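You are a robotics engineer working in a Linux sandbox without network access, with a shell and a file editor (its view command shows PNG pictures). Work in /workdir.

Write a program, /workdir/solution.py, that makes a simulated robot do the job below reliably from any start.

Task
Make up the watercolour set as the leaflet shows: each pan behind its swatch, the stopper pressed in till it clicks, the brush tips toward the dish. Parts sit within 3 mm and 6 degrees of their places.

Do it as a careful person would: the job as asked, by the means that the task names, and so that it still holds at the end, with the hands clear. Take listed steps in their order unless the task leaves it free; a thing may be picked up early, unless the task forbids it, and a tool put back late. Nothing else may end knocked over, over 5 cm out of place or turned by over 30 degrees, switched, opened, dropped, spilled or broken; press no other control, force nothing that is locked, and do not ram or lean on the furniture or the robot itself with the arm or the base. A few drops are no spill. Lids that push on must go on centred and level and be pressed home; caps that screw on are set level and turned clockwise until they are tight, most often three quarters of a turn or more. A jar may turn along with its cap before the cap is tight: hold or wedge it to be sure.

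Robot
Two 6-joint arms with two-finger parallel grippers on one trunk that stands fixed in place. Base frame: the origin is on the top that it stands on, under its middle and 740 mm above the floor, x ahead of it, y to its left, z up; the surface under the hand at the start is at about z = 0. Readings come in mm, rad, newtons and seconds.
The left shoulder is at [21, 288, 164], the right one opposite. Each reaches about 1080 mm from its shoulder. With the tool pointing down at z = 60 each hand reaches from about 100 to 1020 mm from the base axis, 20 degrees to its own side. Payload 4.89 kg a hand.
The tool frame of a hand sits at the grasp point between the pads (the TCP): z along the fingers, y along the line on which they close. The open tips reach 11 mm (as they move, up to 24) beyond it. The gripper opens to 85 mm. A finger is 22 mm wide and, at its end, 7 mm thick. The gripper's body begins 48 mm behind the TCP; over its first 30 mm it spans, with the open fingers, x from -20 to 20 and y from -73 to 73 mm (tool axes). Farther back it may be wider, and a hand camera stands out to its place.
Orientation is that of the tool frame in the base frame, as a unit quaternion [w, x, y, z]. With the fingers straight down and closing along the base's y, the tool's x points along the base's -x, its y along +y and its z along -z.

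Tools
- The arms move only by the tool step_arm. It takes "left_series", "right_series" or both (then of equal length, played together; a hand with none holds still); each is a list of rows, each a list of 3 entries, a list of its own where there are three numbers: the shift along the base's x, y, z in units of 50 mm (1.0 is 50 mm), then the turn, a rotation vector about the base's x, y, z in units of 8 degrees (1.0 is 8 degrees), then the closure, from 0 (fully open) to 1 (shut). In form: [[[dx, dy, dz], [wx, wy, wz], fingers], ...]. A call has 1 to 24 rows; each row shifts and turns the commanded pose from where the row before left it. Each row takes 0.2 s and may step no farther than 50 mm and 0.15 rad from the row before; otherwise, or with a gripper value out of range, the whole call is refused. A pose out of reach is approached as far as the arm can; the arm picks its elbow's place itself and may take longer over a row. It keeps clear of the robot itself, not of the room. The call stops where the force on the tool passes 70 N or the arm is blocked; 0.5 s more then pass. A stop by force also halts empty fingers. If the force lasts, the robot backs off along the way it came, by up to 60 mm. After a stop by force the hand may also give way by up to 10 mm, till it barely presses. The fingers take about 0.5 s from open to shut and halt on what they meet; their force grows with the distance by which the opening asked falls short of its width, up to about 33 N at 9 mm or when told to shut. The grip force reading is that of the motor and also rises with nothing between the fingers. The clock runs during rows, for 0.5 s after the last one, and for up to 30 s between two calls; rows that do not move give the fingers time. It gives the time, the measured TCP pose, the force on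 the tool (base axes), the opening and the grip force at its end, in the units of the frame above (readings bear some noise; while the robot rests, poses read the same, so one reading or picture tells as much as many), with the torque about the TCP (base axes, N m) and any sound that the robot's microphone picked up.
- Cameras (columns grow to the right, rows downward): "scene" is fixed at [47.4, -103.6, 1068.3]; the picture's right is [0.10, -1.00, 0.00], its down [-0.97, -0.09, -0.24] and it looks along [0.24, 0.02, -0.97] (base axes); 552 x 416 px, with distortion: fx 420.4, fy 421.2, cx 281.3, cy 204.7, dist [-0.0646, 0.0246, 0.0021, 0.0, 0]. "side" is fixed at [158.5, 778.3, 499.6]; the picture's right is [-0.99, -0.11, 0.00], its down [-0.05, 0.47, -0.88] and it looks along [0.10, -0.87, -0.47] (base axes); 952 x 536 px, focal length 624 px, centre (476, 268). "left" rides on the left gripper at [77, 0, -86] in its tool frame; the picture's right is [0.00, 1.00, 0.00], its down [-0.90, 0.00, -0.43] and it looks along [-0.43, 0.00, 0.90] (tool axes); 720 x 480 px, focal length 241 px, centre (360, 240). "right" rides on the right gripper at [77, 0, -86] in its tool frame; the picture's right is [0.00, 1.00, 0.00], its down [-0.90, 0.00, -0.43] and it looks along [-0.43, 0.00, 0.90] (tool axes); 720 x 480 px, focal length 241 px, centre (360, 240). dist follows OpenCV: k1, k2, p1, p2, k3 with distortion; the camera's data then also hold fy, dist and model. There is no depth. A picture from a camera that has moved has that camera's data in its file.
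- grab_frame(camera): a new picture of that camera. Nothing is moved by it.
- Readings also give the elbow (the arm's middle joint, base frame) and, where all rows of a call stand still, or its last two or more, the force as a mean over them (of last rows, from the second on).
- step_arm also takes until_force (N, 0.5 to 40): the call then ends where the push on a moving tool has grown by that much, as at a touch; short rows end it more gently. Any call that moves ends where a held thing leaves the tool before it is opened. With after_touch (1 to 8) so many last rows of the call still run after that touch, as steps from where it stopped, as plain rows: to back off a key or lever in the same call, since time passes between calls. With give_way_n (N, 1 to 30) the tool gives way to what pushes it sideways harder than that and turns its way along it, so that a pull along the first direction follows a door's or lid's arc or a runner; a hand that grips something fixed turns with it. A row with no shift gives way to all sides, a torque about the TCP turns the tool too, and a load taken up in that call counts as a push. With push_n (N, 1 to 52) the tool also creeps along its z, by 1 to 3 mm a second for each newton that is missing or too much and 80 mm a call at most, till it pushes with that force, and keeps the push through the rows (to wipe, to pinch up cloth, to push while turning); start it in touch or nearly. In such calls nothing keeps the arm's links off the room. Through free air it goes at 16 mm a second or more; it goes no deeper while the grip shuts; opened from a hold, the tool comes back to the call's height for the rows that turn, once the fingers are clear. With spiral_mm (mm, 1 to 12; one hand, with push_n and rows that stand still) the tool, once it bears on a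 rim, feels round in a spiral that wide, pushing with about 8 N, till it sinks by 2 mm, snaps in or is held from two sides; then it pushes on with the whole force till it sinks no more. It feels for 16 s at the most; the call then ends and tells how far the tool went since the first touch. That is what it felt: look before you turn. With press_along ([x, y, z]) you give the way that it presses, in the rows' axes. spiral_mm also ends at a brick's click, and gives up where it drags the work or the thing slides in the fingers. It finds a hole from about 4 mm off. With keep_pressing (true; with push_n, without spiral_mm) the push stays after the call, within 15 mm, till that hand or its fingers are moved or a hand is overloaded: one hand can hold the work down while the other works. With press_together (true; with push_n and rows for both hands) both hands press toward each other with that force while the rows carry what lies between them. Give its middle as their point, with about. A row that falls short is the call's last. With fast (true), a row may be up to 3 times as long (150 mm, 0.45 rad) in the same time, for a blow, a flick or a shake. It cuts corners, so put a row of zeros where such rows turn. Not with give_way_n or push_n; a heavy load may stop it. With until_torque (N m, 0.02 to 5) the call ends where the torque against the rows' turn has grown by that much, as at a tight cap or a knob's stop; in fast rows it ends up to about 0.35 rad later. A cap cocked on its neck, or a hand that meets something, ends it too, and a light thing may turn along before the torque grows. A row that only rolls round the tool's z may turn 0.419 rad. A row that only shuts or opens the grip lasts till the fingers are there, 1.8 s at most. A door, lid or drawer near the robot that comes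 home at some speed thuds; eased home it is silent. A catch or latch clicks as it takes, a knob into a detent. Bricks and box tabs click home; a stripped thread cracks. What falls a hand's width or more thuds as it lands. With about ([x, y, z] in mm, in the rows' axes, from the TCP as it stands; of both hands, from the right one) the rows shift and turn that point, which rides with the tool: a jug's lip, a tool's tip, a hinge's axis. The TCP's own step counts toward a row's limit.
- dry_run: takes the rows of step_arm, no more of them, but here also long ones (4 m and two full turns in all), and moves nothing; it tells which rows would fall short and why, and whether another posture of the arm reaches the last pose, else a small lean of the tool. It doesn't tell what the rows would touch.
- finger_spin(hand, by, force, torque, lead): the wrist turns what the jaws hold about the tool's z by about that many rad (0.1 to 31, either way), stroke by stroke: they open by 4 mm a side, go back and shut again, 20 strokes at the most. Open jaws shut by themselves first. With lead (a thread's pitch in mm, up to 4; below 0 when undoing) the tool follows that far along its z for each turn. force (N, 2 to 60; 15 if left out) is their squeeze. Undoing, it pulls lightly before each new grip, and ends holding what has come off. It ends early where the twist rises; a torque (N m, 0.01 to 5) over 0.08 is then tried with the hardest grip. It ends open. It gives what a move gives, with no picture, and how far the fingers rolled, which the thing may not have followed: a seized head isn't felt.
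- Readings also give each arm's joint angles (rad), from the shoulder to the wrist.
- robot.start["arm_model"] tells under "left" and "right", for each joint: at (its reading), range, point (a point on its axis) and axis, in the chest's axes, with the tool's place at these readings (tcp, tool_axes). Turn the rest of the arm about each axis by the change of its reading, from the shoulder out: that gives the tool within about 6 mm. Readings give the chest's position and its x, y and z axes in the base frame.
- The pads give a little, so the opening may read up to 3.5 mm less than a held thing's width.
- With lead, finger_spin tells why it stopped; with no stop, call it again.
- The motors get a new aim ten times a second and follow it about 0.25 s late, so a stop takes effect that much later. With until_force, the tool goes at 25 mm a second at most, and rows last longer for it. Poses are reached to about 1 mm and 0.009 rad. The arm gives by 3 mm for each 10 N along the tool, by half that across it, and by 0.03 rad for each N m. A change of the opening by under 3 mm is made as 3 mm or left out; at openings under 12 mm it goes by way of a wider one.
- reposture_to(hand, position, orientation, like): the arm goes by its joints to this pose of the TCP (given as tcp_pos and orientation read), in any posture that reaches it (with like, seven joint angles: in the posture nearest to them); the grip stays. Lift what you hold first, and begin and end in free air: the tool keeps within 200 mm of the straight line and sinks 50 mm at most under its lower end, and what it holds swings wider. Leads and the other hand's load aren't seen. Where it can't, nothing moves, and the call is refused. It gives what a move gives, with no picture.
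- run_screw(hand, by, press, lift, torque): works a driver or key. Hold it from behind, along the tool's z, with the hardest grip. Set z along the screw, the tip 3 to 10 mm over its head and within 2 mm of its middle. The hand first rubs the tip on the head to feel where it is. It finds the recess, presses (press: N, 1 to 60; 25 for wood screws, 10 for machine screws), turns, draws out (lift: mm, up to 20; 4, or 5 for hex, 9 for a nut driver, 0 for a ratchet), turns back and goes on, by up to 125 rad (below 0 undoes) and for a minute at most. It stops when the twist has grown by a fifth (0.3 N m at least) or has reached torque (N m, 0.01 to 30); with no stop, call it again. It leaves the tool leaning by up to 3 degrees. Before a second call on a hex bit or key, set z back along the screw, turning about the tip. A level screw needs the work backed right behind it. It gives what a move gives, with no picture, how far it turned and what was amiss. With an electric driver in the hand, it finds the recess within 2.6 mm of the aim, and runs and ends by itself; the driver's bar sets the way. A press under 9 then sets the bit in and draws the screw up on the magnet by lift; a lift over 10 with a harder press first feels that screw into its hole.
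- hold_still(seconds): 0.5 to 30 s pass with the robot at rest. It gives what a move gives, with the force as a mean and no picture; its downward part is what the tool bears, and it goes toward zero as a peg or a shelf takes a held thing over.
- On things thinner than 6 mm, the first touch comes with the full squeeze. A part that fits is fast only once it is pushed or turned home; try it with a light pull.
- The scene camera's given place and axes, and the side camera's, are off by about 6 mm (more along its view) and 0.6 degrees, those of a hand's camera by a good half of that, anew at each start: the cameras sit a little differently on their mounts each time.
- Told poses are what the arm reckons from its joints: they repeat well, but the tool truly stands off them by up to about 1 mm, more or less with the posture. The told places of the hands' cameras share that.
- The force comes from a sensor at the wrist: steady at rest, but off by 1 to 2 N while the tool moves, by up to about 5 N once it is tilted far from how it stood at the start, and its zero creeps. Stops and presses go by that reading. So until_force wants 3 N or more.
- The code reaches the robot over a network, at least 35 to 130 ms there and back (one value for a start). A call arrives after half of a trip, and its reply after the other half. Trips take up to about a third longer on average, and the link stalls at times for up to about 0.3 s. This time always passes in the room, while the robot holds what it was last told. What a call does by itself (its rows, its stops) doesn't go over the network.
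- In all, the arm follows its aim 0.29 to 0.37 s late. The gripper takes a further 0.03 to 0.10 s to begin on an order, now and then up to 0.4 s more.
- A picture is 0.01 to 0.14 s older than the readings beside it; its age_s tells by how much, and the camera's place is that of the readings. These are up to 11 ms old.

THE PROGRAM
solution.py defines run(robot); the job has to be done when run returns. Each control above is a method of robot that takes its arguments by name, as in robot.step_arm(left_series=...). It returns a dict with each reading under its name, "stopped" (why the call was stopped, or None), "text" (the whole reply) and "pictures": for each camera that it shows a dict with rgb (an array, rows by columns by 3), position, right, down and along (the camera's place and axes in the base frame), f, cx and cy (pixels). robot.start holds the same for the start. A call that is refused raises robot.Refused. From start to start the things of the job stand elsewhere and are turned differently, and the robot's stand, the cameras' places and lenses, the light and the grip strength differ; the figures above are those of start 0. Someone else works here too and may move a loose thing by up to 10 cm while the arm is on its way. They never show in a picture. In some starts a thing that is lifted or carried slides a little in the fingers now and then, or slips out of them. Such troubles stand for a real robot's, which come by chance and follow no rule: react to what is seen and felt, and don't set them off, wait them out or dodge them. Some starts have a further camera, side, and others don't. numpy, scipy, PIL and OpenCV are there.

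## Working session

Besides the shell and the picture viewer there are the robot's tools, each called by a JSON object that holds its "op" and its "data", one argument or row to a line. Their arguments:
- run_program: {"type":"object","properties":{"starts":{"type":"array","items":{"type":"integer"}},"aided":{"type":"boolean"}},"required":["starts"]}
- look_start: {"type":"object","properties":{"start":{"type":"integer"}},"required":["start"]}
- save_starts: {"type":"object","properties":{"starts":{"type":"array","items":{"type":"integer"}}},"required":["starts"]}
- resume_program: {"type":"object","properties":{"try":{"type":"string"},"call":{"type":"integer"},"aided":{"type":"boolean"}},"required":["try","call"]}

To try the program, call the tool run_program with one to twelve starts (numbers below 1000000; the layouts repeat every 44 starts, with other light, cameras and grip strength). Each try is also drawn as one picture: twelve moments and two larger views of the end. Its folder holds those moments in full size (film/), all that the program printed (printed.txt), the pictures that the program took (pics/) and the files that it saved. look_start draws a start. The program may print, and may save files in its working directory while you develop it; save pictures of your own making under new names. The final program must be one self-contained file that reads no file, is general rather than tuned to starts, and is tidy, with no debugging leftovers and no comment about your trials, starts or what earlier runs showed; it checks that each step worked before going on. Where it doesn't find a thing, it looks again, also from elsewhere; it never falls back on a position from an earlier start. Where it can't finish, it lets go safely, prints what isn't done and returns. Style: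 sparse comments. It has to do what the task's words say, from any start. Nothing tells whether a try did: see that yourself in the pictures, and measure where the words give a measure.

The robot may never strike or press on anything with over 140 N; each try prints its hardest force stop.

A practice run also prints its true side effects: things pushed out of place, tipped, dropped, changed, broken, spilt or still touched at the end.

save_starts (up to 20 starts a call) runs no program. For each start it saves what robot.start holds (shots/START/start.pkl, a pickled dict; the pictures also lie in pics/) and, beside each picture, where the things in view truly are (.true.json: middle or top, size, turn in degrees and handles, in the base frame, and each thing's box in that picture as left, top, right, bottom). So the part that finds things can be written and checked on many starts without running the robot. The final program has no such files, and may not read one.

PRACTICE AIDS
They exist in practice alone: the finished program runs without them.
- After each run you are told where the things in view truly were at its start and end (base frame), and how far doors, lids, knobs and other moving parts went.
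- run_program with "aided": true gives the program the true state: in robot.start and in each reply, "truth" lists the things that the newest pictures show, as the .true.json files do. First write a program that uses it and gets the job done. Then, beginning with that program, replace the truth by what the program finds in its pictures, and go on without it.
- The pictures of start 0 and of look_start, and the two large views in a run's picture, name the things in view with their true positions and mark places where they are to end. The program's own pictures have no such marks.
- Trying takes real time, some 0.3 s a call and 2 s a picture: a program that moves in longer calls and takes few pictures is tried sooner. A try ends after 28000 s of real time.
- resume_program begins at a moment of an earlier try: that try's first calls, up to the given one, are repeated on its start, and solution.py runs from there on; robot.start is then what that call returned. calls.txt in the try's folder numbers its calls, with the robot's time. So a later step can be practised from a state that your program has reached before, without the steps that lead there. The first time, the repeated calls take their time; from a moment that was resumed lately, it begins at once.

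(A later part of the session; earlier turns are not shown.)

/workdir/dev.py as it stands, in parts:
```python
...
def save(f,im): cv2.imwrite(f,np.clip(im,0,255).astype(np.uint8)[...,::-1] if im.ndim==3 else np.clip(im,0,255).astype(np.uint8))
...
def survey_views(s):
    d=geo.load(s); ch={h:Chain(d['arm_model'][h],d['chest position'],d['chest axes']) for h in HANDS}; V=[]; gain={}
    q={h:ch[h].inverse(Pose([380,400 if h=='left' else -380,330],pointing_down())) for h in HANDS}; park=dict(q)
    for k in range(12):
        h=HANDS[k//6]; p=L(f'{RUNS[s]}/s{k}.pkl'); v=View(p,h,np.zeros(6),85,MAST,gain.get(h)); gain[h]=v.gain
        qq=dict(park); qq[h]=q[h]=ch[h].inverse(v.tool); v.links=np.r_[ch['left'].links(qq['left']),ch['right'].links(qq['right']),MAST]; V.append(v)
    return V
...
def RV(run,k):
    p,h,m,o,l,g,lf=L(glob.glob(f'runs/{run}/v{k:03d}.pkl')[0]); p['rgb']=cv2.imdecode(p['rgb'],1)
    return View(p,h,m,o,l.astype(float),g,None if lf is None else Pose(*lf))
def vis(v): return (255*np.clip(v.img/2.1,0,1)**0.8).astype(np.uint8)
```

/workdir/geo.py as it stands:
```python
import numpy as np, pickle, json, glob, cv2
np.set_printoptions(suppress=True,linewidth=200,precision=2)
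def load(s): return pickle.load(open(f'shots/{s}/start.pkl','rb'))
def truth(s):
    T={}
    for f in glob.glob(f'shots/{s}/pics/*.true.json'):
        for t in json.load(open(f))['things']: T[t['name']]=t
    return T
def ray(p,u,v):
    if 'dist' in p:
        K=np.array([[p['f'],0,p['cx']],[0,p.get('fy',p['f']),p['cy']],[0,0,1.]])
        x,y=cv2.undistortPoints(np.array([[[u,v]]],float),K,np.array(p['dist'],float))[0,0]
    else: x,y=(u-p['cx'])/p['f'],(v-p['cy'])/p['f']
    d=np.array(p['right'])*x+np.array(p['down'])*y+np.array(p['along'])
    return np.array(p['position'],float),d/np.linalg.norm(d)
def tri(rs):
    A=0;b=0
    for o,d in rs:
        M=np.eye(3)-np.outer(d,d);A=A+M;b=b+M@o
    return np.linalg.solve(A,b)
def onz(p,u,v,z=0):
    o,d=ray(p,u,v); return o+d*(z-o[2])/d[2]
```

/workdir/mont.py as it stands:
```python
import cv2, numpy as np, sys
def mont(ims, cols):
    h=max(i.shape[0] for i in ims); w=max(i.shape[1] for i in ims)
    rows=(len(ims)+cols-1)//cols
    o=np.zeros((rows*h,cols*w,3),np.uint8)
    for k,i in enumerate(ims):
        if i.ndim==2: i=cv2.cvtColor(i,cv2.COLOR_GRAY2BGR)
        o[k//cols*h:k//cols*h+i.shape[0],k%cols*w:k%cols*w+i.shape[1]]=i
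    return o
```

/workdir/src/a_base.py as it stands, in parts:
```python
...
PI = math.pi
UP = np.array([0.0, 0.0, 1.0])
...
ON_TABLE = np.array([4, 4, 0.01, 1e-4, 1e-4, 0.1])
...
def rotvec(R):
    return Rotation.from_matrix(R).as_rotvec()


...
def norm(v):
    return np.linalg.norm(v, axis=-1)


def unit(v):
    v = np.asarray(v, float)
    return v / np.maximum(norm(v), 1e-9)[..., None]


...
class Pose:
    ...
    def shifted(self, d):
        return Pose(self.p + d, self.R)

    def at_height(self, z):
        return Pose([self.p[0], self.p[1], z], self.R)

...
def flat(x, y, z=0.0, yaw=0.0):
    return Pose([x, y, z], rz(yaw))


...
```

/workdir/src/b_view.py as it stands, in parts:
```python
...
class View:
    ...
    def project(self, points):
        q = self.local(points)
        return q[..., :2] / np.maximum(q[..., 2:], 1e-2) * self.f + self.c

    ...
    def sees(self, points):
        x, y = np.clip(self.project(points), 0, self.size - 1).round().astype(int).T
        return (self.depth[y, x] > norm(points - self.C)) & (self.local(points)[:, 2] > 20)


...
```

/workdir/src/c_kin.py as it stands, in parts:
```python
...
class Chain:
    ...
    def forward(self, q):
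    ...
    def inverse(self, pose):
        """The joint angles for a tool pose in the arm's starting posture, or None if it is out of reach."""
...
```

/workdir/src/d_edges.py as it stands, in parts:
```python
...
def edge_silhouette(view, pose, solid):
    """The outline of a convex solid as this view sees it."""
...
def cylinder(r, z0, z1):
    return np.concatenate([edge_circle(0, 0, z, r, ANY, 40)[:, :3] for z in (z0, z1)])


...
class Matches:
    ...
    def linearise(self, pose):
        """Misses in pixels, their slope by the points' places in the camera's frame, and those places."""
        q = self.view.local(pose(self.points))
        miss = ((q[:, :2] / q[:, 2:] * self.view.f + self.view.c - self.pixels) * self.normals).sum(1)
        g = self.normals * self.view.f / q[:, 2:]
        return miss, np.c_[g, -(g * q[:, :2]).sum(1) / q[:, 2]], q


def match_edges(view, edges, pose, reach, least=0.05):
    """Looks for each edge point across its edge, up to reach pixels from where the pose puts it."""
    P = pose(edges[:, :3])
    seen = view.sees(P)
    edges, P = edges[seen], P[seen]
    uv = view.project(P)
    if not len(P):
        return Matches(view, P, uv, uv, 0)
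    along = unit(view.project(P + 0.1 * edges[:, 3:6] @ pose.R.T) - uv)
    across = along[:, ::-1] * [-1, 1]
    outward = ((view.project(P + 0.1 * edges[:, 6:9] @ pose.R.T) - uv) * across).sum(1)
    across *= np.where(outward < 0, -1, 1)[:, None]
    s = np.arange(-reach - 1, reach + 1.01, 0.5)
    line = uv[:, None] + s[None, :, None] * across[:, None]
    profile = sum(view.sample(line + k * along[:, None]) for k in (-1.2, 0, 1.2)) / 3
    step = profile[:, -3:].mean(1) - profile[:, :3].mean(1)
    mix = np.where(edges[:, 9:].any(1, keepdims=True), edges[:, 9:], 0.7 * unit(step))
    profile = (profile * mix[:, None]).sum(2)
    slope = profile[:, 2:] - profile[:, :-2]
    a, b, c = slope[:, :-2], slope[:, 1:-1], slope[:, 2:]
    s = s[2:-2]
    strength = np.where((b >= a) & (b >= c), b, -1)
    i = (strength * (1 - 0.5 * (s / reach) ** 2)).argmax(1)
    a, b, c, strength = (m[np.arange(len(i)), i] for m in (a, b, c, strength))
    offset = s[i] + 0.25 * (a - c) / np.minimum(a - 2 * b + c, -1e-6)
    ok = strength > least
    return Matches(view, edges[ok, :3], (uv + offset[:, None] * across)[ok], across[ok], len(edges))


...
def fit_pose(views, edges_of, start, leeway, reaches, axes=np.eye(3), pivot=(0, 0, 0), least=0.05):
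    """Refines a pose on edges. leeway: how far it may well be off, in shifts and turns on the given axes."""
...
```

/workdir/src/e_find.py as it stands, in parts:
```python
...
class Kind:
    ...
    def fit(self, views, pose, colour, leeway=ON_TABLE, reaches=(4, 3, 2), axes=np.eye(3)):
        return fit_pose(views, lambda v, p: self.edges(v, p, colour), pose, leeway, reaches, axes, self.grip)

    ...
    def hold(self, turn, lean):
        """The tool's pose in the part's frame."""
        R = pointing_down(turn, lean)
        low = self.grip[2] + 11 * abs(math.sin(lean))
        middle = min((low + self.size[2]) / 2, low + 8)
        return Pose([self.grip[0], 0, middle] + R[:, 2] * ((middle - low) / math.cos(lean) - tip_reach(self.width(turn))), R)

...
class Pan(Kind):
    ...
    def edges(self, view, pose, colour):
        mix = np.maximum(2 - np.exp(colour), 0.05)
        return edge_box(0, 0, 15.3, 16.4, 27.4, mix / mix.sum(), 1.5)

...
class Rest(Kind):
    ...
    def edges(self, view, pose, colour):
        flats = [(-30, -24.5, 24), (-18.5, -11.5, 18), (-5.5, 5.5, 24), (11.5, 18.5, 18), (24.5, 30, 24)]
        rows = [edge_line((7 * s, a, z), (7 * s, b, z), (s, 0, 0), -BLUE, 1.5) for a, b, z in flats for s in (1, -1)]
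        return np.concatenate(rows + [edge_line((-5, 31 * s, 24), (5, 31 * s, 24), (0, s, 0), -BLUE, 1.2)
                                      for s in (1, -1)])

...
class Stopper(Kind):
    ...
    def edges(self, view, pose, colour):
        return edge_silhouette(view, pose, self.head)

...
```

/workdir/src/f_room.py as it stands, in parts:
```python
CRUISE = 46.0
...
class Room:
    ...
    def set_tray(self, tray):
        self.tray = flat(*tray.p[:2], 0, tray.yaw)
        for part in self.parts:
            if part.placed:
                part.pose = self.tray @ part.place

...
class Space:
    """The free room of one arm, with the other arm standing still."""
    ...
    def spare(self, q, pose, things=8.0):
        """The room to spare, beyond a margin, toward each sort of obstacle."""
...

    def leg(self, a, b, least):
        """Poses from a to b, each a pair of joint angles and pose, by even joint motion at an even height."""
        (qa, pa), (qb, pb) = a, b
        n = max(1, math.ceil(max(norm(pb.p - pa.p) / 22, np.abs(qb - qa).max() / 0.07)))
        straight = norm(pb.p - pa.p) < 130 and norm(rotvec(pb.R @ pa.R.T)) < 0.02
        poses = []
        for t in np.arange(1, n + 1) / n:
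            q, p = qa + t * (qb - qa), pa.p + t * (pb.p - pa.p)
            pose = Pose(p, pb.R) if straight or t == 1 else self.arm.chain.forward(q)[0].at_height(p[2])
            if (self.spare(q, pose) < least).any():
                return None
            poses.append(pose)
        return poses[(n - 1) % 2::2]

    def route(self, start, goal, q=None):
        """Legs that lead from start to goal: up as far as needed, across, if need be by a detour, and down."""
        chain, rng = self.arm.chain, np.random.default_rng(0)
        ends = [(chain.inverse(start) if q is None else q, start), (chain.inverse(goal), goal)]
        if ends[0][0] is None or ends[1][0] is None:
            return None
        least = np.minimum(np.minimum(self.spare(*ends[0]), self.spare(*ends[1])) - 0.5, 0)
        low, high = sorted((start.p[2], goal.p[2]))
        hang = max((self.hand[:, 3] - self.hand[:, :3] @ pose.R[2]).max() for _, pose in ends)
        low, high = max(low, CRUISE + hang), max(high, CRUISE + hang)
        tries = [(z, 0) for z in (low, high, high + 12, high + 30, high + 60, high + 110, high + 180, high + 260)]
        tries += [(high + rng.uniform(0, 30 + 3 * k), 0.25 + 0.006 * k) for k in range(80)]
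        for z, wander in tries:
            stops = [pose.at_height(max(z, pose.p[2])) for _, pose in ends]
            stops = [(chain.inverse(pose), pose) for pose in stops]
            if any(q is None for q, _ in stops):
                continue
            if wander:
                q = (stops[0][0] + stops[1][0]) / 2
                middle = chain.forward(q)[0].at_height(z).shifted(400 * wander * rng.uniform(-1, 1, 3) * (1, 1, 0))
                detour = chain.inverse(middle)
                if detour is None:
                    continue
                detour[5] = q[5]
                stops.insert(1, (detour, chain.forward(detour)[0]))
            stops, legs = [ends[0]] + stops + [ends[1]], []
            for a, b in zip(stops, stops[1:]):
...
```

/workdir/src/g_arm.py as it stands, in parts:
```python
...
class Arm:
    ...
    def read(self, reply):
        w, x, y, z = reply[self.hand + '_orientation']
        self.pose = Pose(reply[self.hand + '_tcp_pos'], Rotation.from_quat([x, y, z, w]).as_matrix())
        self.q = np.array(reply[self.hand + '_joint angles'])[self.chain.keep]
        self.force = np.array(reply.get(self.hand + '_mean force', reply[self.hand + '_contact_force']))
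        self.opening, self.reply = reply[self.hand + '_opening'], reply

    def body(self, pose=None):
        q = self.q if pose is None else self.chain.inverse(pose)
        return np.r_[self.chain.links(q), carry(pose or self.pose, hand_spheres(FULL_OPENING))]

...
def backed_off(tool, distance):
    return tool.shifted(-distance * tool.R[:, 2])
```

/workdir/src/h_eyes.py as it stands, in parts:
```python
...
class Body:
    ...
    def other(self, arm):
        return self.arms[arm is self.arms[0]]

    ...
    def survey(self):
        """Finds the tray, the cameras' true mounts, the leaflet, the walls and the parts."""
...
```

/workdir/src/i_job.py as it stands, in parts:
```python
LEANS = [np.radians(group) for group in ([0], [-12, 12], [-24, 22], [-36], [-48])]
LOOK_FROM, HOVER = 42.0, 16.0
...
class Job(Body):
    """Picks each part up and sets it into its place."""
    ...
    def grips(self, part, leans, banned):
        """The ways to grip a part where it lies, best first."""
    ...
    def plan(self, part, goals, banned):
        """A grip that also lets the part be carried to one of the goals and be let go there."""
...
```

View /workdir/runs/010_start0/film.png

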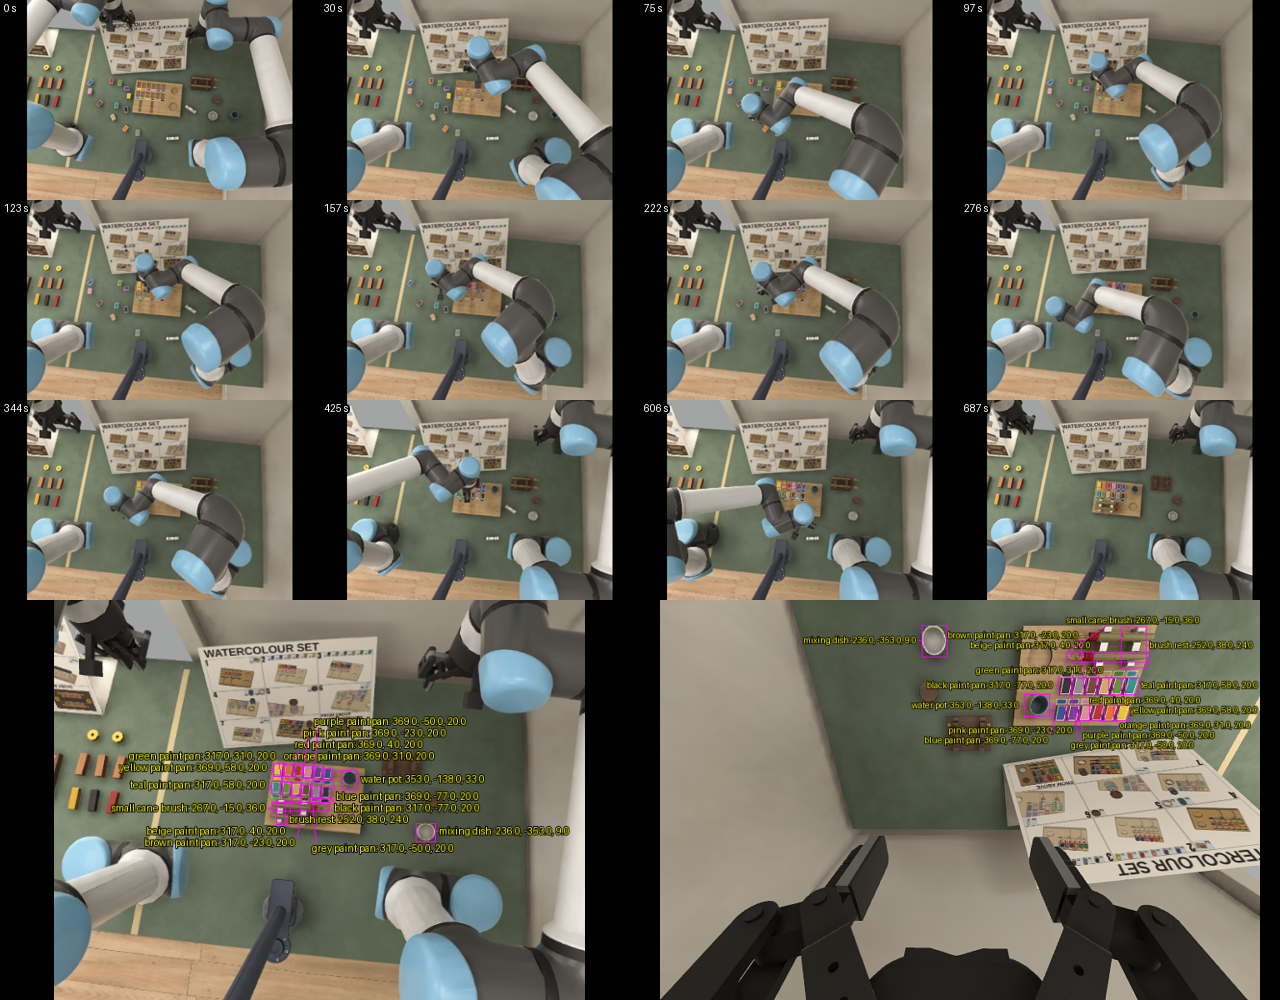

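```bash
cd /workdir && cat > u1.py <<'E'
from dev import *
ims=[]
for k in (95,98,96,97,99,100):
    v=RV('010_start0',k)
    pose=flat(326.5,-368.8)
    f=STOPPER.fit([v],pose,None,reaches=(6,3,2))
    c=v.project(pose([0,0,10]))
    r=int(40*v.f[0]/norm(v.C-pose.p))+4
    x0,y0=int(c[0]-r),int(c[1]-r); S=400/(2*r)
    M=np.array([[S,0,-S*x0+(S-1)/2],[0,S,-S*y0+(S-1)/2]])
    im=cv2.warpAffine(vis(v),M,(400,400),flags=cv2.INTER_CUBIC)
    e=STOPPER.edges(v,f.pose,None)
    for p in v.project(f.pose(e[:,:3])): cv2.circle(im,tuple((M@np.r_[p,1]).round().astype(int)),1,(255,0,0),-1)
    ims.append(im); print(k,f.support,f.pose.p,v.C)
save('v/a.png',np.vstack([np.hstack(ims[:3]),np.hstack(ims[3:])]))
E
python u1.py; cat runs/010_start0/calls.txt | head -20; ls runs/010_start0 runs/010_start0/film
```

```text
95 0.52 [ 326.41 -368.07    0.  ] [ 257.63 -336.61  158.13]
98 0.38 [ 326.43 -368.55    0.  ] [ 252.12 -351.6   157.53]
96 0.7 [ 326.72 -368.15   -0.  ] [ 315.82 -360.75  238.35]
97 0.62 [ 325.86 -368.37    0.  ] [ 206.87 -297.63  190.99]
99 0.75 [ 326.47 -368.01   -0.  ] [ 315.61 -360.05  238.04]
100 0.66 [ 326.14 -368.38   -0.  ] [ 206.97 -297.12  190.69]
1 2.0 s step_arm
2 4.4 s step_arm
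3 4.5 s grab_frame
4 6.9 s step_arm
5 7.0 s grab_frame
6 9.4 s step_arm
7 9.6 s grab_frame
8 11.8 s step_arm
9 11.9 s grab_frame
10 14.7 s step_arm
11 14.8 s grab_frame
12 19.3 s step_arm
13 19.4 s grab_frame
14 22.4 s step_arm
15 24.6 s step_arm
16 24.7 s grab_frame
17 27.1 s step_arm
18 27.2 s grab_frame
19 29.7 s step_arm
20 29.8 s grab_frame
runs/010_start0:
calls.txt
film
film.png
pics
printed.txt
solution.py
v000.pkl
v001.pkl
v002.pkl
v003.pkl
v004.pkl
v005.pkl
v006.pkl
v007.pkl
v008.pkl
v009.pkl
v010.pkl
v011.pkl
v012.pkl
v013.pkl
v014.pkl
v015.pkl
v016.pkl
v017.pkl
v018.pkl
v019.pkl
v020.pkl
v021.pkl
v022.pkl
v023.pkl
v024.pkl
v025.pkl
v026.pkl
v027.pkl
v028.pkl
v029.pkl
v030.pkl
v031.pkl
v032.pkl
v033.pkl
v034.pkl
v035.pkl
v036.pkl
v037.pkl
v038.pkl
v039.pkl
v040.pkl
v041.pkl
v042.pkl
v043.pkl
v044.pkl
v045.pkl
v046.pkl
v047.pkl
v048.pkl
v049.pkl
v050.pkl
v051.pkl
v052.pkl
v053.pkl
v054.pkl
v055.pkl
v056.pkl
v057.pkl
v058.pkl
v059.pkl
v060.pkl
v061.pkl
v062.pkl
v063.pkl
v064.pkl
v065.pkl
v066.pkl
v067.pkl
v068.pkl
v069.pkl
v070.pkl
v071.pkl
v072.pkl
v073.pkl
v074.pkl
v075.pkl
v076.pkl
v077.pkl
v078.pkl
v079.pkl
v080.pkl
v081.pkl
v082.pkl
v083.pkl
v084.pkl
v085.pkl
v086.pkl
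v087.pkl
v088.pkl
v089.pkl
v090.pkl
v091.pkl
v092.pkl
v093.pkl
v094.pkl
v095.pkl
v096.pkl
v097.pkl
v098.pkl
v099.pkl
v100.pkl
v101.pkl
v102.pkl
v103.pkl
v104.pkl
v105.pkl
v106.pkl
v107.pkl
v108.pkl
v109.pkl
v110.pkl
v111.pkl
v112.pkl
v113.pkl
v114.pkl
v115.pkl
v116.pkl
v117.pkl
v118.pkl
v119.pkl
v120.pkl
v121.pkl
v122.pkl
v123.pkl
v124.pkl
v125.pkl
v126.pkl
v127.pkl
v128.pkl

runs/010_start0/film:
00_0s.png
01_30s.png
02_75s.png
03_97s.png
04_123s.png
05_157s.png
06_222s.png
07_276s.png
08_344s.png
09_425s.png
10_606s.png
11_687s.png
```

View /workdir/v/a.png

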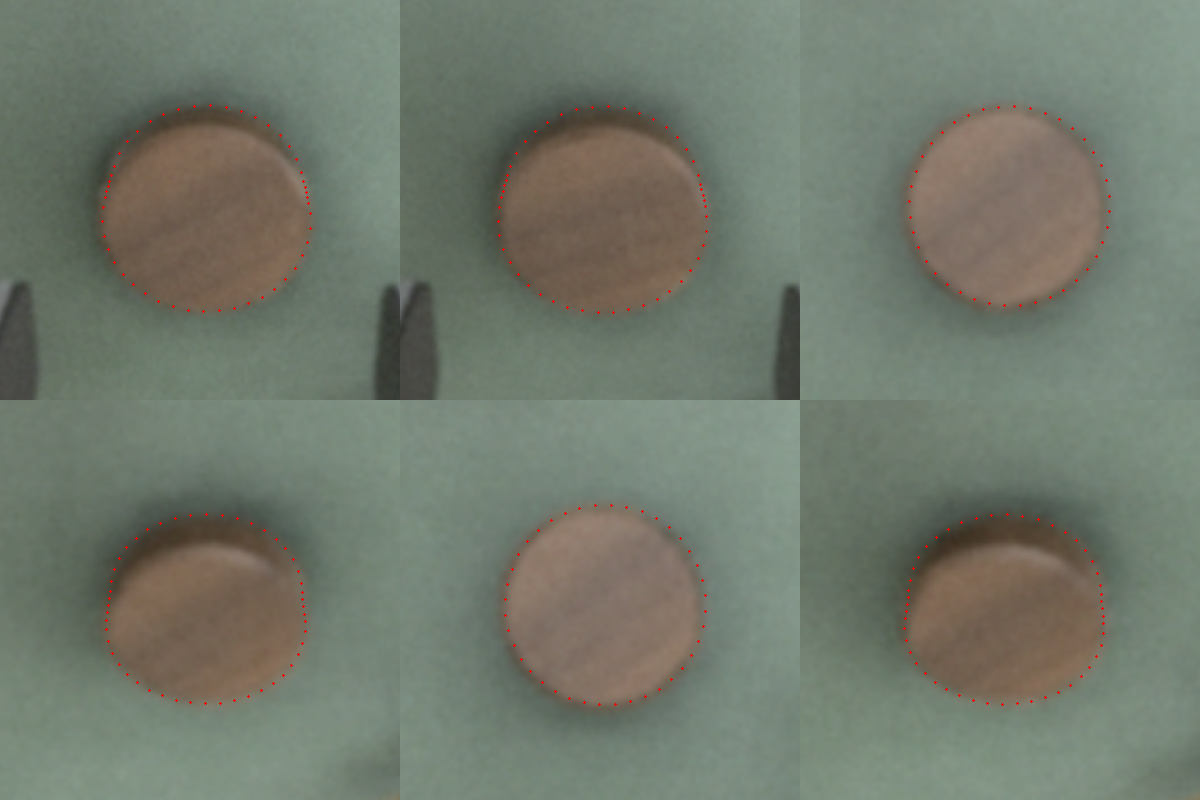

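```bash
cd /workdir && cat > u2.py <<'E'
from dev import *
V=[RV('010_start0',k) for k in (95,98,96,97,99,100)]
pose=flat(326.5,-368.8)
for mix in [(-0.5,0.5,0),(-1,1,0),(-1.5,1.5,0),(-1.2,0.6,0.6),(-1.5,1,0.5)]:
  for r,z0,z1 in [(20,8,20)]:
    head=cylinder(r,z0,z1)
    def ed(v,p):
        e=edge_silhouette(v,p,head); e[:,9:]=mix; return e
    print(mix,[ (round(f.support,2),f.pose.p[:2].round(1).tolist()) for f in [fit_pose([v],ed,pose,ON_TABLE,(6,3,2)) for v in V]])
mix=(-1.5,1.5,0)
for r,z0,z1 in itertools.product((19.5,20,20.5),(6,8,10),(18,20,22)):
    head=cylinder(r,z0,z1)
    def ed(v,p):
        e=edge_silhouette(v,p,head); e[:,9:]=mix; return e
    f=fit_pose(V,ed,pose,ON_TABLE,(6,3,2))
    ms=[match_edges(v,ed(v,f.pose),f.pose,3) for v in V]
    miss=np.concatenate([m.linearise(f.pose)[0] for m in ms])
    print(r,z0,z1,round(f.support,2),f.pose.p,np.median(np.abs(miss)).round(3),np.median(miss).round(2))
E
python u2.py
```

```text
(-0.5, 0.5, 0) [(0.0, [326.5, -368.8]), (0.0, [326.5, -368.8]), (0.0, [326.5, -368.8]), (0.0, [326.5, -368.8]), (0.0, [326.5, -368.8]), (0.0, [326.5, -368.8])]
(-1, 1, 0) [(0.64, [326.6, -368.2]), (0.62, [326.8, -368.6]), (0.95, [326.6, -369.1]), (0.8, [326.0, -368.2]), (0.95, [326.7, -368.9]), (0.82, [326.1, -368.2])]
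(-1.5, 1.5, 0) [(0.9, [326.6, -368.2]), (0.82, [326.7, -368.6]), (0.95, [326.6, -369.1]), (1.0, [325.9, -368.3]), (0.95, [326.7, -368.9]), (0.92, [326.2, -368.2])]
(-1.2, 0.6, 0.6) [(0.82, [326.5, -368.3]), (0.78, [326.7, -368.5]), (1.0, [326.6, -369.1]), (0.96, [326.0, -368.3]), (0.97, [326.7, -368.9]), (0.92, [326.1, -368.3])]
(-1.5, 1, 0.5) [(0.86, [326.6, -368.2]), (0.84, [326.8, -368.6]), (1.0, [326.6, -369.1]), (1.0, [326.0, -368.3]), (0.97, [326.7, -368.9]), (0.94, [326.2, -368.2])]
19.5 6 18 0.4 [ 327.75 -368.65    0.  ] 1.062 -1.06
19.5 6 20 0.61 [ 327.01 -368.37    0.  ] 0.62 -0.58
19.5 6 22 0.67 [ 326.2  -368.32   -0.  ] 0.707 -0.34
19.5 8 18 0.42 [ 328.15 -368.96    0.  ] 1.146 -1.14
19.5 8 20 0.55 [ 326.61 -368.3    -0.  ] 0.879 -0.88
19.5 8 22 0.72 [ 325.8  -368.13   -0.  ] 0.575 -0.4
19.5 10 18 0.36 [ 327.85 -369.04    0.  ] 1.128 -1.11
19.5 10 20 0.32 [ 326.27 -368.36    0.  ] 1.071 -1.07
19.5 10 22 0.62 [ 325.64 -368.11   -0.  ] 0.715 -0.64
20 6 18 0.69 [ 327.43 -368.95    0.  ] 0.501 -0.47
20 6 20 0.86 [ 326.83 -368.67    0.  ] 0.415 -0.17
20 6 22 0.72 [ 326.5  -368.62   -0.  ] 0.476 0.11
20 8 18 0.58 [ 327.19 -368.82    0.  ] 0.725 -0.71
20 8 20 0.9 [ 326.52 -368.52   -0.  ] 0.454 -0.34
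20 8 22 0.78 [ 326.09 -368.35   -0.  ] 0.502 0.03
20 10 18 0.21 [ 327.13 -368.88    0.  ] 0.789 -0.79
20 10 20 0.79 [ 326.34 -368.49   -0.  ] 0.521 -0.46
20 10 22 0.74 [ 325.67 -368.18   -0.  ] 0.592 0.02
20.5 6 18 0.92 [ 327.26 -368.93    0.  ] 0.358 0.01
20.5 6 20 0.89 [ 326.71 -368.73   -0.  ] 0.401 0.35
20.5 6 22 0.69 [ 326.65 -368.73    0.  ] 0.596 0.59
20.5 8 18 0.91 [ 327.   -368.83    0.  ] 0.354 -0.17
20.5 8 20 0.92 [ 326.51 -368.61   -0.  ] 0.319 0.22
20.5 8 22 0.73 [ 326.43 -368.52   -0.  ] 0.475 0.45
20.5 10 18 0.8 [ 326.85 -368.82    0.  ] 0.394 -0.31
20.5 10 20 0.9 [ 326.31 -368.49   -0.  ] 0.395 0.14
20.5 10 22 0.71 [ 325.96 -368.27   -0.  ] 0.614 0.51
```

```bash
cd /workdir && cat t9.py geo.py; python - <<'E'
import pickle
d=pickle.load(open('/workdir/shots/0/start.pkl','rb')); print(list(d)); print(d['text'][:1500])
E
```

```text
exec(open('dev.py').read())
_d=dbg
for s in map(int,sys.argv[1:]):
    class R: start=geo.load(s)
    J=Job(R); V=survey_views(s); J.look_round=lambda:V; dbg=lambda *a:None
    t=time.time(); J.survey(); print('START',s,round(time.time()-t,1),[p.name for p in J.room.parts if p.pose is None])
    for a in J.arms: a.pose=a.parks[0]; a.q=a.chain.inverse(a.pose); a.parked=0
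    out=[]
    for p in J.room.parts:
        if p.pose is None: continue
        t=time.time(); g=J.plan(p,[J.room.tray@p.place],set())
        if g is None: out.append(f'\n   !!{p.name} {p.pose.p[:2].round()} {np.degrees(p.pose.yaw):.0f} NONE ({time.time()-t:.1f}s)\n')
        else:
            out.append(f'{p.name.split()[0]}:{g.arm.hand[0]}'+(f' park{g.park}' if g.park else '')+(f' lean{np.degrees(g.lean):.0f}@{p.pose.p[:2].round()}' if g.lean else '')+(' X' if p.kind.period and abs(np.sin(g.turn))>.5 else '')+(' tight' if g.opening-p.kind.width(g.turn)<10 else '')+(f' ({time.time()-t:.1f}s)' if time.time()-t>1 else ''))
            J.active=g.arm; J.other(g.arm).parked=g.park; g.arm.parked=None
        p.placed=True; J.room.set_tray(J.room.tray)
    print(', '.join(out))
import numpy as np, pickle, json, glob, cv2
np.set_printoptions(suppress=True,linewidth=200,precision=2)
def load(s): return pickle.load(open(f'shots/{s}/start.pkl','rb'))
def truth(s):
    T={}
    for f in glob.glob(f'shots/{s}/pics/*.true.json'):
        for t in json.load(open(f))['things']: T[t['name']]=t
    return T
def ray(p,u,v):
    if 'dist' in p:
        K=np.array([[p['f'],0,p['cx']],[0,p.get('fy',p['f']),p['cy']],[0,0,1.]])
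        x,y=cv2.undistortPoints(np.array([[[u,v]]],float),K,np.array(p['dist'],float))[0,0]
    else: x,y=(u-p['cx'])/p['f'],(v-p['cy'])/p['f']
    d=np.array(p['right'])*x+np.array(p['down'])*y+np.array(p['along'])
    return np.array(p['position'],float),d/np.linalg.norm(d)
def tri(rs):
    A=0;b=0
    for o,d in rs:
        M=np.eye(3)-np.outer(d,d);A=A+M;b=b+M@o
    return np.linalg.solve(A,b)
def onz(p,u,v,z=0):
    o,d=ray(p,u,v); return o+d*(z-o[2])/d[2]
['stopped', 'text', 't', 'left_tcp_pos', 'left_orientation', 'left_contact_force', 'left_moment', 'left_opening', 'left_grip_force', 'left_joint angles', 'left_elbow', 'right_tcp_pos', 'right_orientation', 'right_contact_force', 'right_moment', 'right_opening', 'right_grip_force', 'right_joint angles', 'right_elbow', 'chest position', 'chest axes', 'pictures', 'arm_model']
t: 0.0
left_tcp_pos: [543.9, 136.9, 308.1]
left_orientation: [0.0, 0.0, 1.0, 0.0]
left_contact_force: [0.0, 0.0, 0.0]
left_moment: [0.0, 0.0, 0.0]
left_opening: 85.2
left_grip_force: 0.1
left_joint angles: [0.288, 0.127, 0.0, 1.534, 1.662, 1.571, 0.288]
left_elbow: [110.1, 398.0, 585.9]
right_tcp_pos: [513.0, -226.5, 288.6]
right_orientation: [0.0, 0.0, 1.0, 0.001]
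right_contact_force: [0.0, 0.0, 0.0]
right_moment: [0.0, 0.0, 0.0]
right_opening: 85.2
right_grip_force: 0.1
right_joint angles: [0.127, -0.031, 0.0, 1.752, 1.719, 1.569, 0.127]
right_elbow: [46.1, -414.9, 588.9]
chest position: [0.0, 0.1, 163.8]
chest axes: [[1.0, 0.0, 0.0], [0.0, 1.0, 0.0], [0.0, 0.0, 1.0]]
```

```bash
cd /workdir && cat > u3.py <<'E'
exec(open('dev.py').read())
s=0
class R: start=geo.load(s)
J=Job(R); V=survey_views(s); J.look_round=lambda:V; _d=dbg; dbg=lambda *a:None
J.survey()
for a in J.arms: a.pose=a.parks[0]; a.q=a.chain.inverse(a.pose); a.parked=0
for p in J.room.parts[:13]: p.placed=True
J.room.set_tray(J.room.tray); J.active=J.arms[1]
p=J.room.parts[13]; print(p.name,J.room.right,J.room.far)
for leans in LEANS[:3]:
  G=J.grips(p,leans,set()); print([(g.key,g.park) for g,o in G][:30])
g=J.plan(p,[J.room.tray@p.place],set()); print(g.key,g.park)
arm=g.arm; goal=backed_off(p.pose@p.kind.hold(g.turn,g.lean),LOOK_FROM)
sp=Space(J.room,arm,J.other(arm).body(),85,[])
for dz in (0,20,50,100,200): 
    P=goal.shifted(dz*UP); print(dz,sp.spare(arm.chain.inverse(P),P))
print(sp.route(arm.pose,goal,arm.q))
arm=J.arms[1]
sp=Space(J.room,arm,J.other(arm).body(),61,[p])
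for turn in p.kind.turns[::2]:
    P=p.pose@p.kind.hold(turn,0); q=arm.chain.inverse(P); print(round(turn,2),None if q is None else sp.spare(q,P,1))
E
python u3.py
```

```text
dish -624.0 692.0
[(('left', np.float64(5.24), np.float64(0.0)), 0), (('left', np.float64(4.97), np.float64(0.0)), 0), (('left', np.float64(5.5), np.float64(0.0)), 0), (('left', np.float64(4.71), np.float64(0.0)), 0), (('left', np.float64(4.45), np.float64(0.0)), 0), (('left', np.float64(4.19), np.float64(0.0)), 0), (('left', np.float64(3.93), np.float64(0.0)), 0), (('left', np.float64(3.67), np.float64(0.0)), 0), (('left', np.float64(3.4), np.float64(0.0)), 0), (('left', np.float64(0.79), np.float64(0.0)), 0), (('left', np.float64(3.14), np.float64(0.0)), 0), (('left', np.float64(1.05), np.float64(0.0)), 0), (('left', np.float64(2.88), np.float64(0.0)), 0), (('left', np.float64(1.31), np.float64(0.0)), 0), (('left', np.float64(2.62), np.float64(0.0)), 0), (('left', np.float64(1.57), np.float64(0.0)), 0), (('left', np.float64(2.36), np.float64(0.0)), 0), (('left', np.float64(1.83), np.float64(0.0)), 0), (('left', np.float64(0.52), np.float64(0.0)), 0), (('left', np.float64(5.76), np.float64(0.0)), 0), (('left', np.float64(6.02), np.float64(0.0)), 1), (('left', np.float64(0.0), np.float64(0.0)), 1), (('left', np.float64(0.26), np.float64(0.0)), 1)]
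[(('right', np.float64(0.26), np.float64(-0.21)), 0), (('right', np.float64(0.52), np.float64(-0.21)), 0), (('right', np.float64(0.79), np.float64(-0.21)), 0), (('right', np.float64(1.05), np.float64(-0.21)), 0), (('right', np.float64(4.19), np.float64(0.21)), 0), (('right', np.float64(3.93), np.float64(0.21)), 0), (('right', np.float64(3.67), np.float64(0.21)), 0), (('right', np.float64(3.4), np.float64(0.21)), 0), (('right', np.float64(3.14), np.float64(0.21)), 0), (('right', np.float64(2.36), np.float64(0.21)), 0), (('left', np.float64(5.24), np.float64(0.21)), 0), (('left', np.float64(5.24), np.float64(-0.21)), 0), (('left', np.float64(4.97), np.float64(0.21)), 0), (('left', np.float64(4.97), np.float64(-0.21)), 0), (('left', np.float64(5.5), np.float64(-0.21)), 0), (('left', np.float64(4.71), np.float64(-0.21)), 0), (('left', np.float64(4.71), np.float64(0.21)), 0), (('left', np.float64(5.76), np.float64(-0.21)), 0), (('left', np.float64(4.45), np.float64(-0.21)), 0), (('left', np.float64(4.45), np.float64(0.21)), 0), (('left', np.float64(6.02), np.float64(-0.21)), 0), (('left', np.float64(4.19), np.float64(-0.21)), 0), (('left', np.float64(4.19), np.float64(0.21)), 0), (('left', np.float64(0.0), np.float64(-0.21)), 0), (('left', np.float64(3.93), np.float64(-0.21)), 0), (('left', np.float64(3.93), np.float64(0.21)), 0), (('left', np.float64(0.26), np.float64(-0.21)), 0), (('left', np.float64(3.67), np.float64(-0.21)), 0), (('left', np.float64(3.67), np.float64(0.21)), 0), (('left', np.float64(0.52), np.float64(-0.21)), 0)]
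[(('right', np.float64(6.02), np.float64(-0.42)), 0), (('right', np.float64(0.0), np.float64(-0.42)), 0), (('right', np.float64(0.26), np.float64(-0.42)), 0), (('right', np.float64(0.52), np.float64(-0.42)), 0), (('right', np.float64(0.79), np.float64(-0.42)), 0), (('right', np.float64(1.05), np.float64(-0.42)), 0), (('right', np.float64(1.31), np.float64(-0.42)), 0), (('right', np.float64(1.57), np.float64(-0.42)), 0), (('right', np.float64(4.71), np.float64(0.38)), 0), (('right', np.float64(4.45), np.float64(0.38)), 0), (('right', np.float64(4.19), np.float64(0.38)), 0), (('right', np.float64(3.93), np.float64(0.38)), 0), (('right', np.float64(3.67), np.float64(0.38)), 0), (('right', np.float64(3.4), np.float64(0.38)), 0), (('right', np.float64(2.09), np.float64(0.38)), 0), (('right', np.float64(3.14), np.float64(0.38)), 0), (('right', np.float64(2.36), np.float64(0.38)), 0), (('left', np.float64(5.24), np.float64(0.38)), 0), (('left', np.float64(4.97), np.float64(0.38)), 0), (('left', np.float64(4.71), np.float64(0.38)), 0), (('left', np.float64(5.76), np.float64(-0.42)), 0), (('left', np.float64(4.45), np.float64(0.38)), 0), (('left', np.float64(6.02), np.float64(-0.42)), 0), (('left', np.float64(4.19), np.float64(-0.42)), 0), (('left', np.float64(4.19), np.float64(0.38)), 0), (('left', np.float64(0.0), np.float64(-0.42)), 0), (('left', np.float64(0.26), np.float64(-0.42)), 0), (('left', np.float64(3.93), np.float64(0.38)), 0), (('left', np.float64(0.52), np.float64(-0.42)), 0), (('left', np.float64(3.67), np.float64(0.38)), 0)]
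('left', np.float64(5.24), np.float64(0.0)) 0
0 [214.99 312.4  240.01  87.46  29.02 457.78  39.24]
20 [214.99 312.39 246.42  89.69  30.92 461.49  57.83]
50 [214.99 312.38 260.81  92.98  32.16 467.88  86.75]
100 [214.99 312.38 285.02  96.13  43.68 480.64 135.92]
200 [214.99 312.43 334.08  97.2    9.31 513.46 234.82]
None
0.0 None
0.52 None
1.05 None
1.57 None
2.09 None
2.62 None
3.14 None
3.67 None
4.19 None
4.71 None
5.24 None
5.76 None
```

```bash
cd /workdir && cat > u4.py <<'E'
from dev import *
pose=flat(358.8,334.9,0,np.radians(58.76))
for k in list(range(0,4))+list(range(12,36)):
    v=RV('010_start0',k)
    if not v.sees(pose([[0,0,15]]))[0]: continue
    f=PAN.fit([v],pose,np.log([.3,.4,.9]),reaches=(6,3,2))
    print(k,round(f.support,2),f.pose.p-pose.p,round(np.degrees(f.pose.yaw),1),v.C.round())
E
python u4.py
```

```text
0 0.78 [ 4.05  0.06 -0.  ] 58.9 [291. 301. 310.]
1 0.76 [4.24 1.03 0.  ] 58.4 [290. 290. 301.]
2 0.84 [6.56 3.27 0.  ] 58.9 [291.  60. 300.]
3 0.86 [ 6.2  -0.79  0.  ] 59.1 [251.  21. 300.]
20 0.82 [-0.67 -0.06 -0.  ] 58.9 [379. 143. 156.]
24 1.0 [-0.74  0.15 -0.  ] 59.2 [311. 252. 156.]
25 0.73 [-1.03 -1.65 -0.  ] 57.9 [311. 252. 115.]
28 1.0 [-4.3   0.05 -0.  ] 57.7 [267. 127. 156.]
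33 1.0 [-4.28  0.23 -0.  ] 57.8 [317. 271. 156.]
34 1.0 [-3.63  0.23 -0.  ] 58.1 [312. 271. 115.]
```

```bash
cd /workdir && python - <<'E'
import re
def sub(f,a,b):
    s=open(f).read(); assert s.count(a)==1,(f,a,s.count(a)); open(f,'w').write(s.replace(a,b))
s=open('src/f_room.py').read()
i=s.index('    def leg(self')
s=s[:i]+'''    def leg(self, a, b, least):
        """Poses from a to b, each a pair of joint angles and pose, by even joint motion at an even height."""
        (qa, pa), (qb, pb) = a, b
        n = max(1, math.ceil(max(norm(pb.p - pa.p) / 22, np.abs(qb - qa).max() / 0.07)))
        straight = norm(pb.p - pa.p) < 130 and norm(rotvec(pb.R @ pa.R.T)) < 0.02
        poses = [None] * n
        for i in sorted(range(n), key=lambda i: (i + 1) % 5):
            t = (i + 1) / n
            q, p = qa + t * (qb - qa), pa.p + t * (pb.p - pa.p)
            poses[i] = Pose(p, pb.R) if straight or t == 1 else self.arm.chain.forward(q)[0].at_height(p[2])
            if (self.spare(q, poses[i]) < least).any():
                return None
        return poses[(n - 1) % 2::2]

    def shaft(self, end, floor, least):
        """The stops straight above an end of a route, from the cruising height up to where the way is barred."""
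        pose, stops = end[1], []
        first = max(pose.p[2], floor)
        for z in [*np.arange(pose.p[2] + 20, first, 20), *(first + np.array([0, 12, *range(30, 400, 30)]))]:
            q = self.arm.chain.inverse(pose.at_height(z)) if z > pose.p[2] else end[0]
            if q is None or (self.spare(q, pose.at_height(z)) < least).any():
                break
            if z >= first:
                stops.append((q, pose.at_height(z)))
        return stops

    def route(self, start, goal, q=None):
        """Legs that lead from start to goal: up as far as needed, across, if need be by a detour, and down."""
        chain, rng = self.arm.chain, np.random.default_rng(0)
        ends = [(chain.inverse(start) if q is None else q, start), (chain.inverse(goal), goal)]
        if ends[0][0] is None or ends[1][0] is None:
            return None
        least = np.minimum(np.minimum(self.spare(*ends[0]), self.spare(*ends[1])) - 0.5, 0)
        floor = CRUISE + max((self.hand[:, 3] - self.hand[:, :3] @ pose.R[2]).max() for _, pose in ends)
        pairs = sorted(itertools.product(*[self.shaft(end, floor, least) for end in ends]),
                       key=lambda pair: max(pair[0][1].p[2], pair[1][1].p[2]) + pair[0][1].p[2] + pair[1][1].p[2])
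        for k in range(len(pairs) + 150 if pairs else 0):
            stops = list(pairs[k if k < len(pairs) else rng.integers(len(pairs))])
            if k >= len(pairs):
                q = (stops[0][0] + stops[1][0]) / 2
                middle = chain.forward(q)[0].shifted((100 + k) * rng.uniform(-1, 1, 3))
                detour = chain.inverse(middle.at_height(max(floor, middle.p[2])))
                if detour is None:
                    continue
                detour[5] = q[5]
                stops.insert(1, (detour, chain.forward(detour)[0]))
            legs = [self.leg(a, b, least) for a, b in zip(stops, stops[1:])]
            if None not in legs:
                rise, fall = (stop[1].p[2] > pose.p[2] + 0.1 for stop, pose in ((stops[0], start), (stops[-1], goal)))
                return [[stops[0][1]]] * int(rise) + legs + [[goal]] * int(fall)
        return None
'''
open('src/f_room.py','w').write(s)
sub('src/e_find.py','''        return edge_silhouette(view, pose, self.head)''','''        return edge_silhouette(view, pose, self.head)''')
sub('src/d_edges.py','0.7 * unit(step))','hue_first(step))')
sub('src/d_edges.py','''def match_edges(''','''def hue_first(step):
    """The colour mix that shows up a step between two colours, with its hue counting for more than a shadow."""
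    level = step.mean(1, keepdims=True)
    return (level + 5 * (step - level)) / np.maximum(np.hypot(2.4 * level, 3 * norm(step - level)[:, None]), 1e-6)


def match_edges(''')
E
cat > u5.py <<'E'
from dev import *
import dev
V=[RV('010_start0',k) for k in (95,98,96,97,99,100)]
pose=flat(326.5,-368.8)
B=[(RV('010_start0',k),p) for k,p in ((121,flat(394,-301.9,18,-PI/2)),(122,flat(394,-301.9,18,-PI/2)),(125,flat(438,-301.9,18,-PI/2)),(126,flat(438,-301.9,18,-PI/2)),(124,flat(267,-15,30,-PI/2)),(128,flat(237,-15,30,-PI/2)))]
for a,b,c in [(1,2.47,1.43),(5,2.4,3),(8,2.4,4),(12,2.4,6),(8,2.4,3),(16,2.4,8)]:
    def hf(step):
        level = step.mean(1, keepdims=True)
        return (level + a * (step - level)) / np.maximum(np.hypot(b * level, c * norm(step - level)[:, None]), 1e-6)
    dev.hue_first=hf
    print(a,b,c,[ (round(f.support,2),f.pose.p[:2].round(1).tolist()) for f in [STOPPER.fit([v],pose,None,reaches=(6,3,2)) for v in V]])
    print('      ',[ (round(f.support,2),f.pose.p[:2].round(1).tolist()) for f in [BRUSH.fit([v],p,None,reaches=(6,3,2)) for v,p in B]])
E
python u5.py; python u3.py | tail -13 | head -1 | cut -c1-300
```

```text
1 2.47 1.43 [(0.54, [326.4, -368.1]), (0.38, [326.4, -368.6]), (0.7, [326.7, -368.2]), (0.62, [325.9, -368.4]), (0.75, [326.5, -368.0]), (0.66, [326.1, -368.4])]
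       [(0.87, [393.9, -302.0]), (0.84, [393.8, -302.2]), (0.92, [437.8, -301.9]), (0.84, [437.6, -302.0]), (0.72, [267.3, -14.2]), (0.69, [237.2, -17.1])]
5 2.4 3 [(0.84, [326.5, -368.2]), (0.92, [326.7, -368.4]), (1.0, [326.5, -368.6]), (0.94, [326.0, -368.3]), (1.0, [326.4, -368.4]), (0.92, [326.2, -368.2])]
       [(0.86, [393.9, -302.0]), (0.82, [393.8, -302.2]), (0.91, [437.8, -301.9]), (0.86, [437.6, -302.0]), (0.71, [267.3, -15.8]), (0.69, [237.3, -15.5])]
8 2.4 4 [(0.86, [326.5, -368.2]), (0.94, [326.7, -368.5]), (1.0, [326.5, -368.7]), (0.98, [326.0, -368.3]), (1.0, [326.5, -368.6]), (1.0, [326.3, -368.2])]
       [(0.88, [393.9, -302.0]), (0.82, [393.8, -302.2]), (0.91, [437.8, -301.9]), (0.85, [437.6, -302.0]), (0.73, [267.4, -15.7]), (0.73, [237.3, -15.5])]
12 2.4 6 [(0.86, [326.5, -368.2]), (0.92, [326.7, -368.5]), (1.0, [326.5, -368.8]), (0.98, [326.0, -368.3]), (1.0, [326.6, -368.7]), (0.96, [326.2, -368.2])]
       [(0.88, [393.9, -302.0]), (0.82, [393.8, -302.2]), (0.9, [437.8, -301.9]), (0.85, [437.6, -302.0]), (0.75, [267.3, -15.8]), (0.73, [237.3, -15.1])]
8 2.4 3 [(0.86, [326.5, -368.2]), (0.94, [326.7, -368.5]), (1.0, [326.5, -368.7]), (0.98, [326.0, -368.3]), (1.0, [326.5, -368.6]), (1.0, [326.3, -368.2])]
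       [(0.88, [393.9, -302.0]), (0.82, [393.8, -302.2]), (0.91, [437.8, -301.9]), (0.85, [437.6, -302.0]), (0.73, [267.3, -15.8]), (0.72, [237.3, -15.3])]
16 2.4 8 [(0.82, [326.5, -368.3]), (0.84, [326.8, -368.5]), (1.0, [326.5, -368.9]), (0.98, [326.0, -368.3]), (1.0, [326.6, -368.8]), (1.0, [326.2, -368.3])]
       [(0.87, [394.0, -302.0]), (0.81, [393.9, -302.2]), (0.9, [437.8, -301.9]), (0.85, [437.7, -302.0]), (0.74, [267.3, -15.7]), (0.9, [237.3, -13.8])]
       [-0.  , -0.  , -1.  ]]))]]
```

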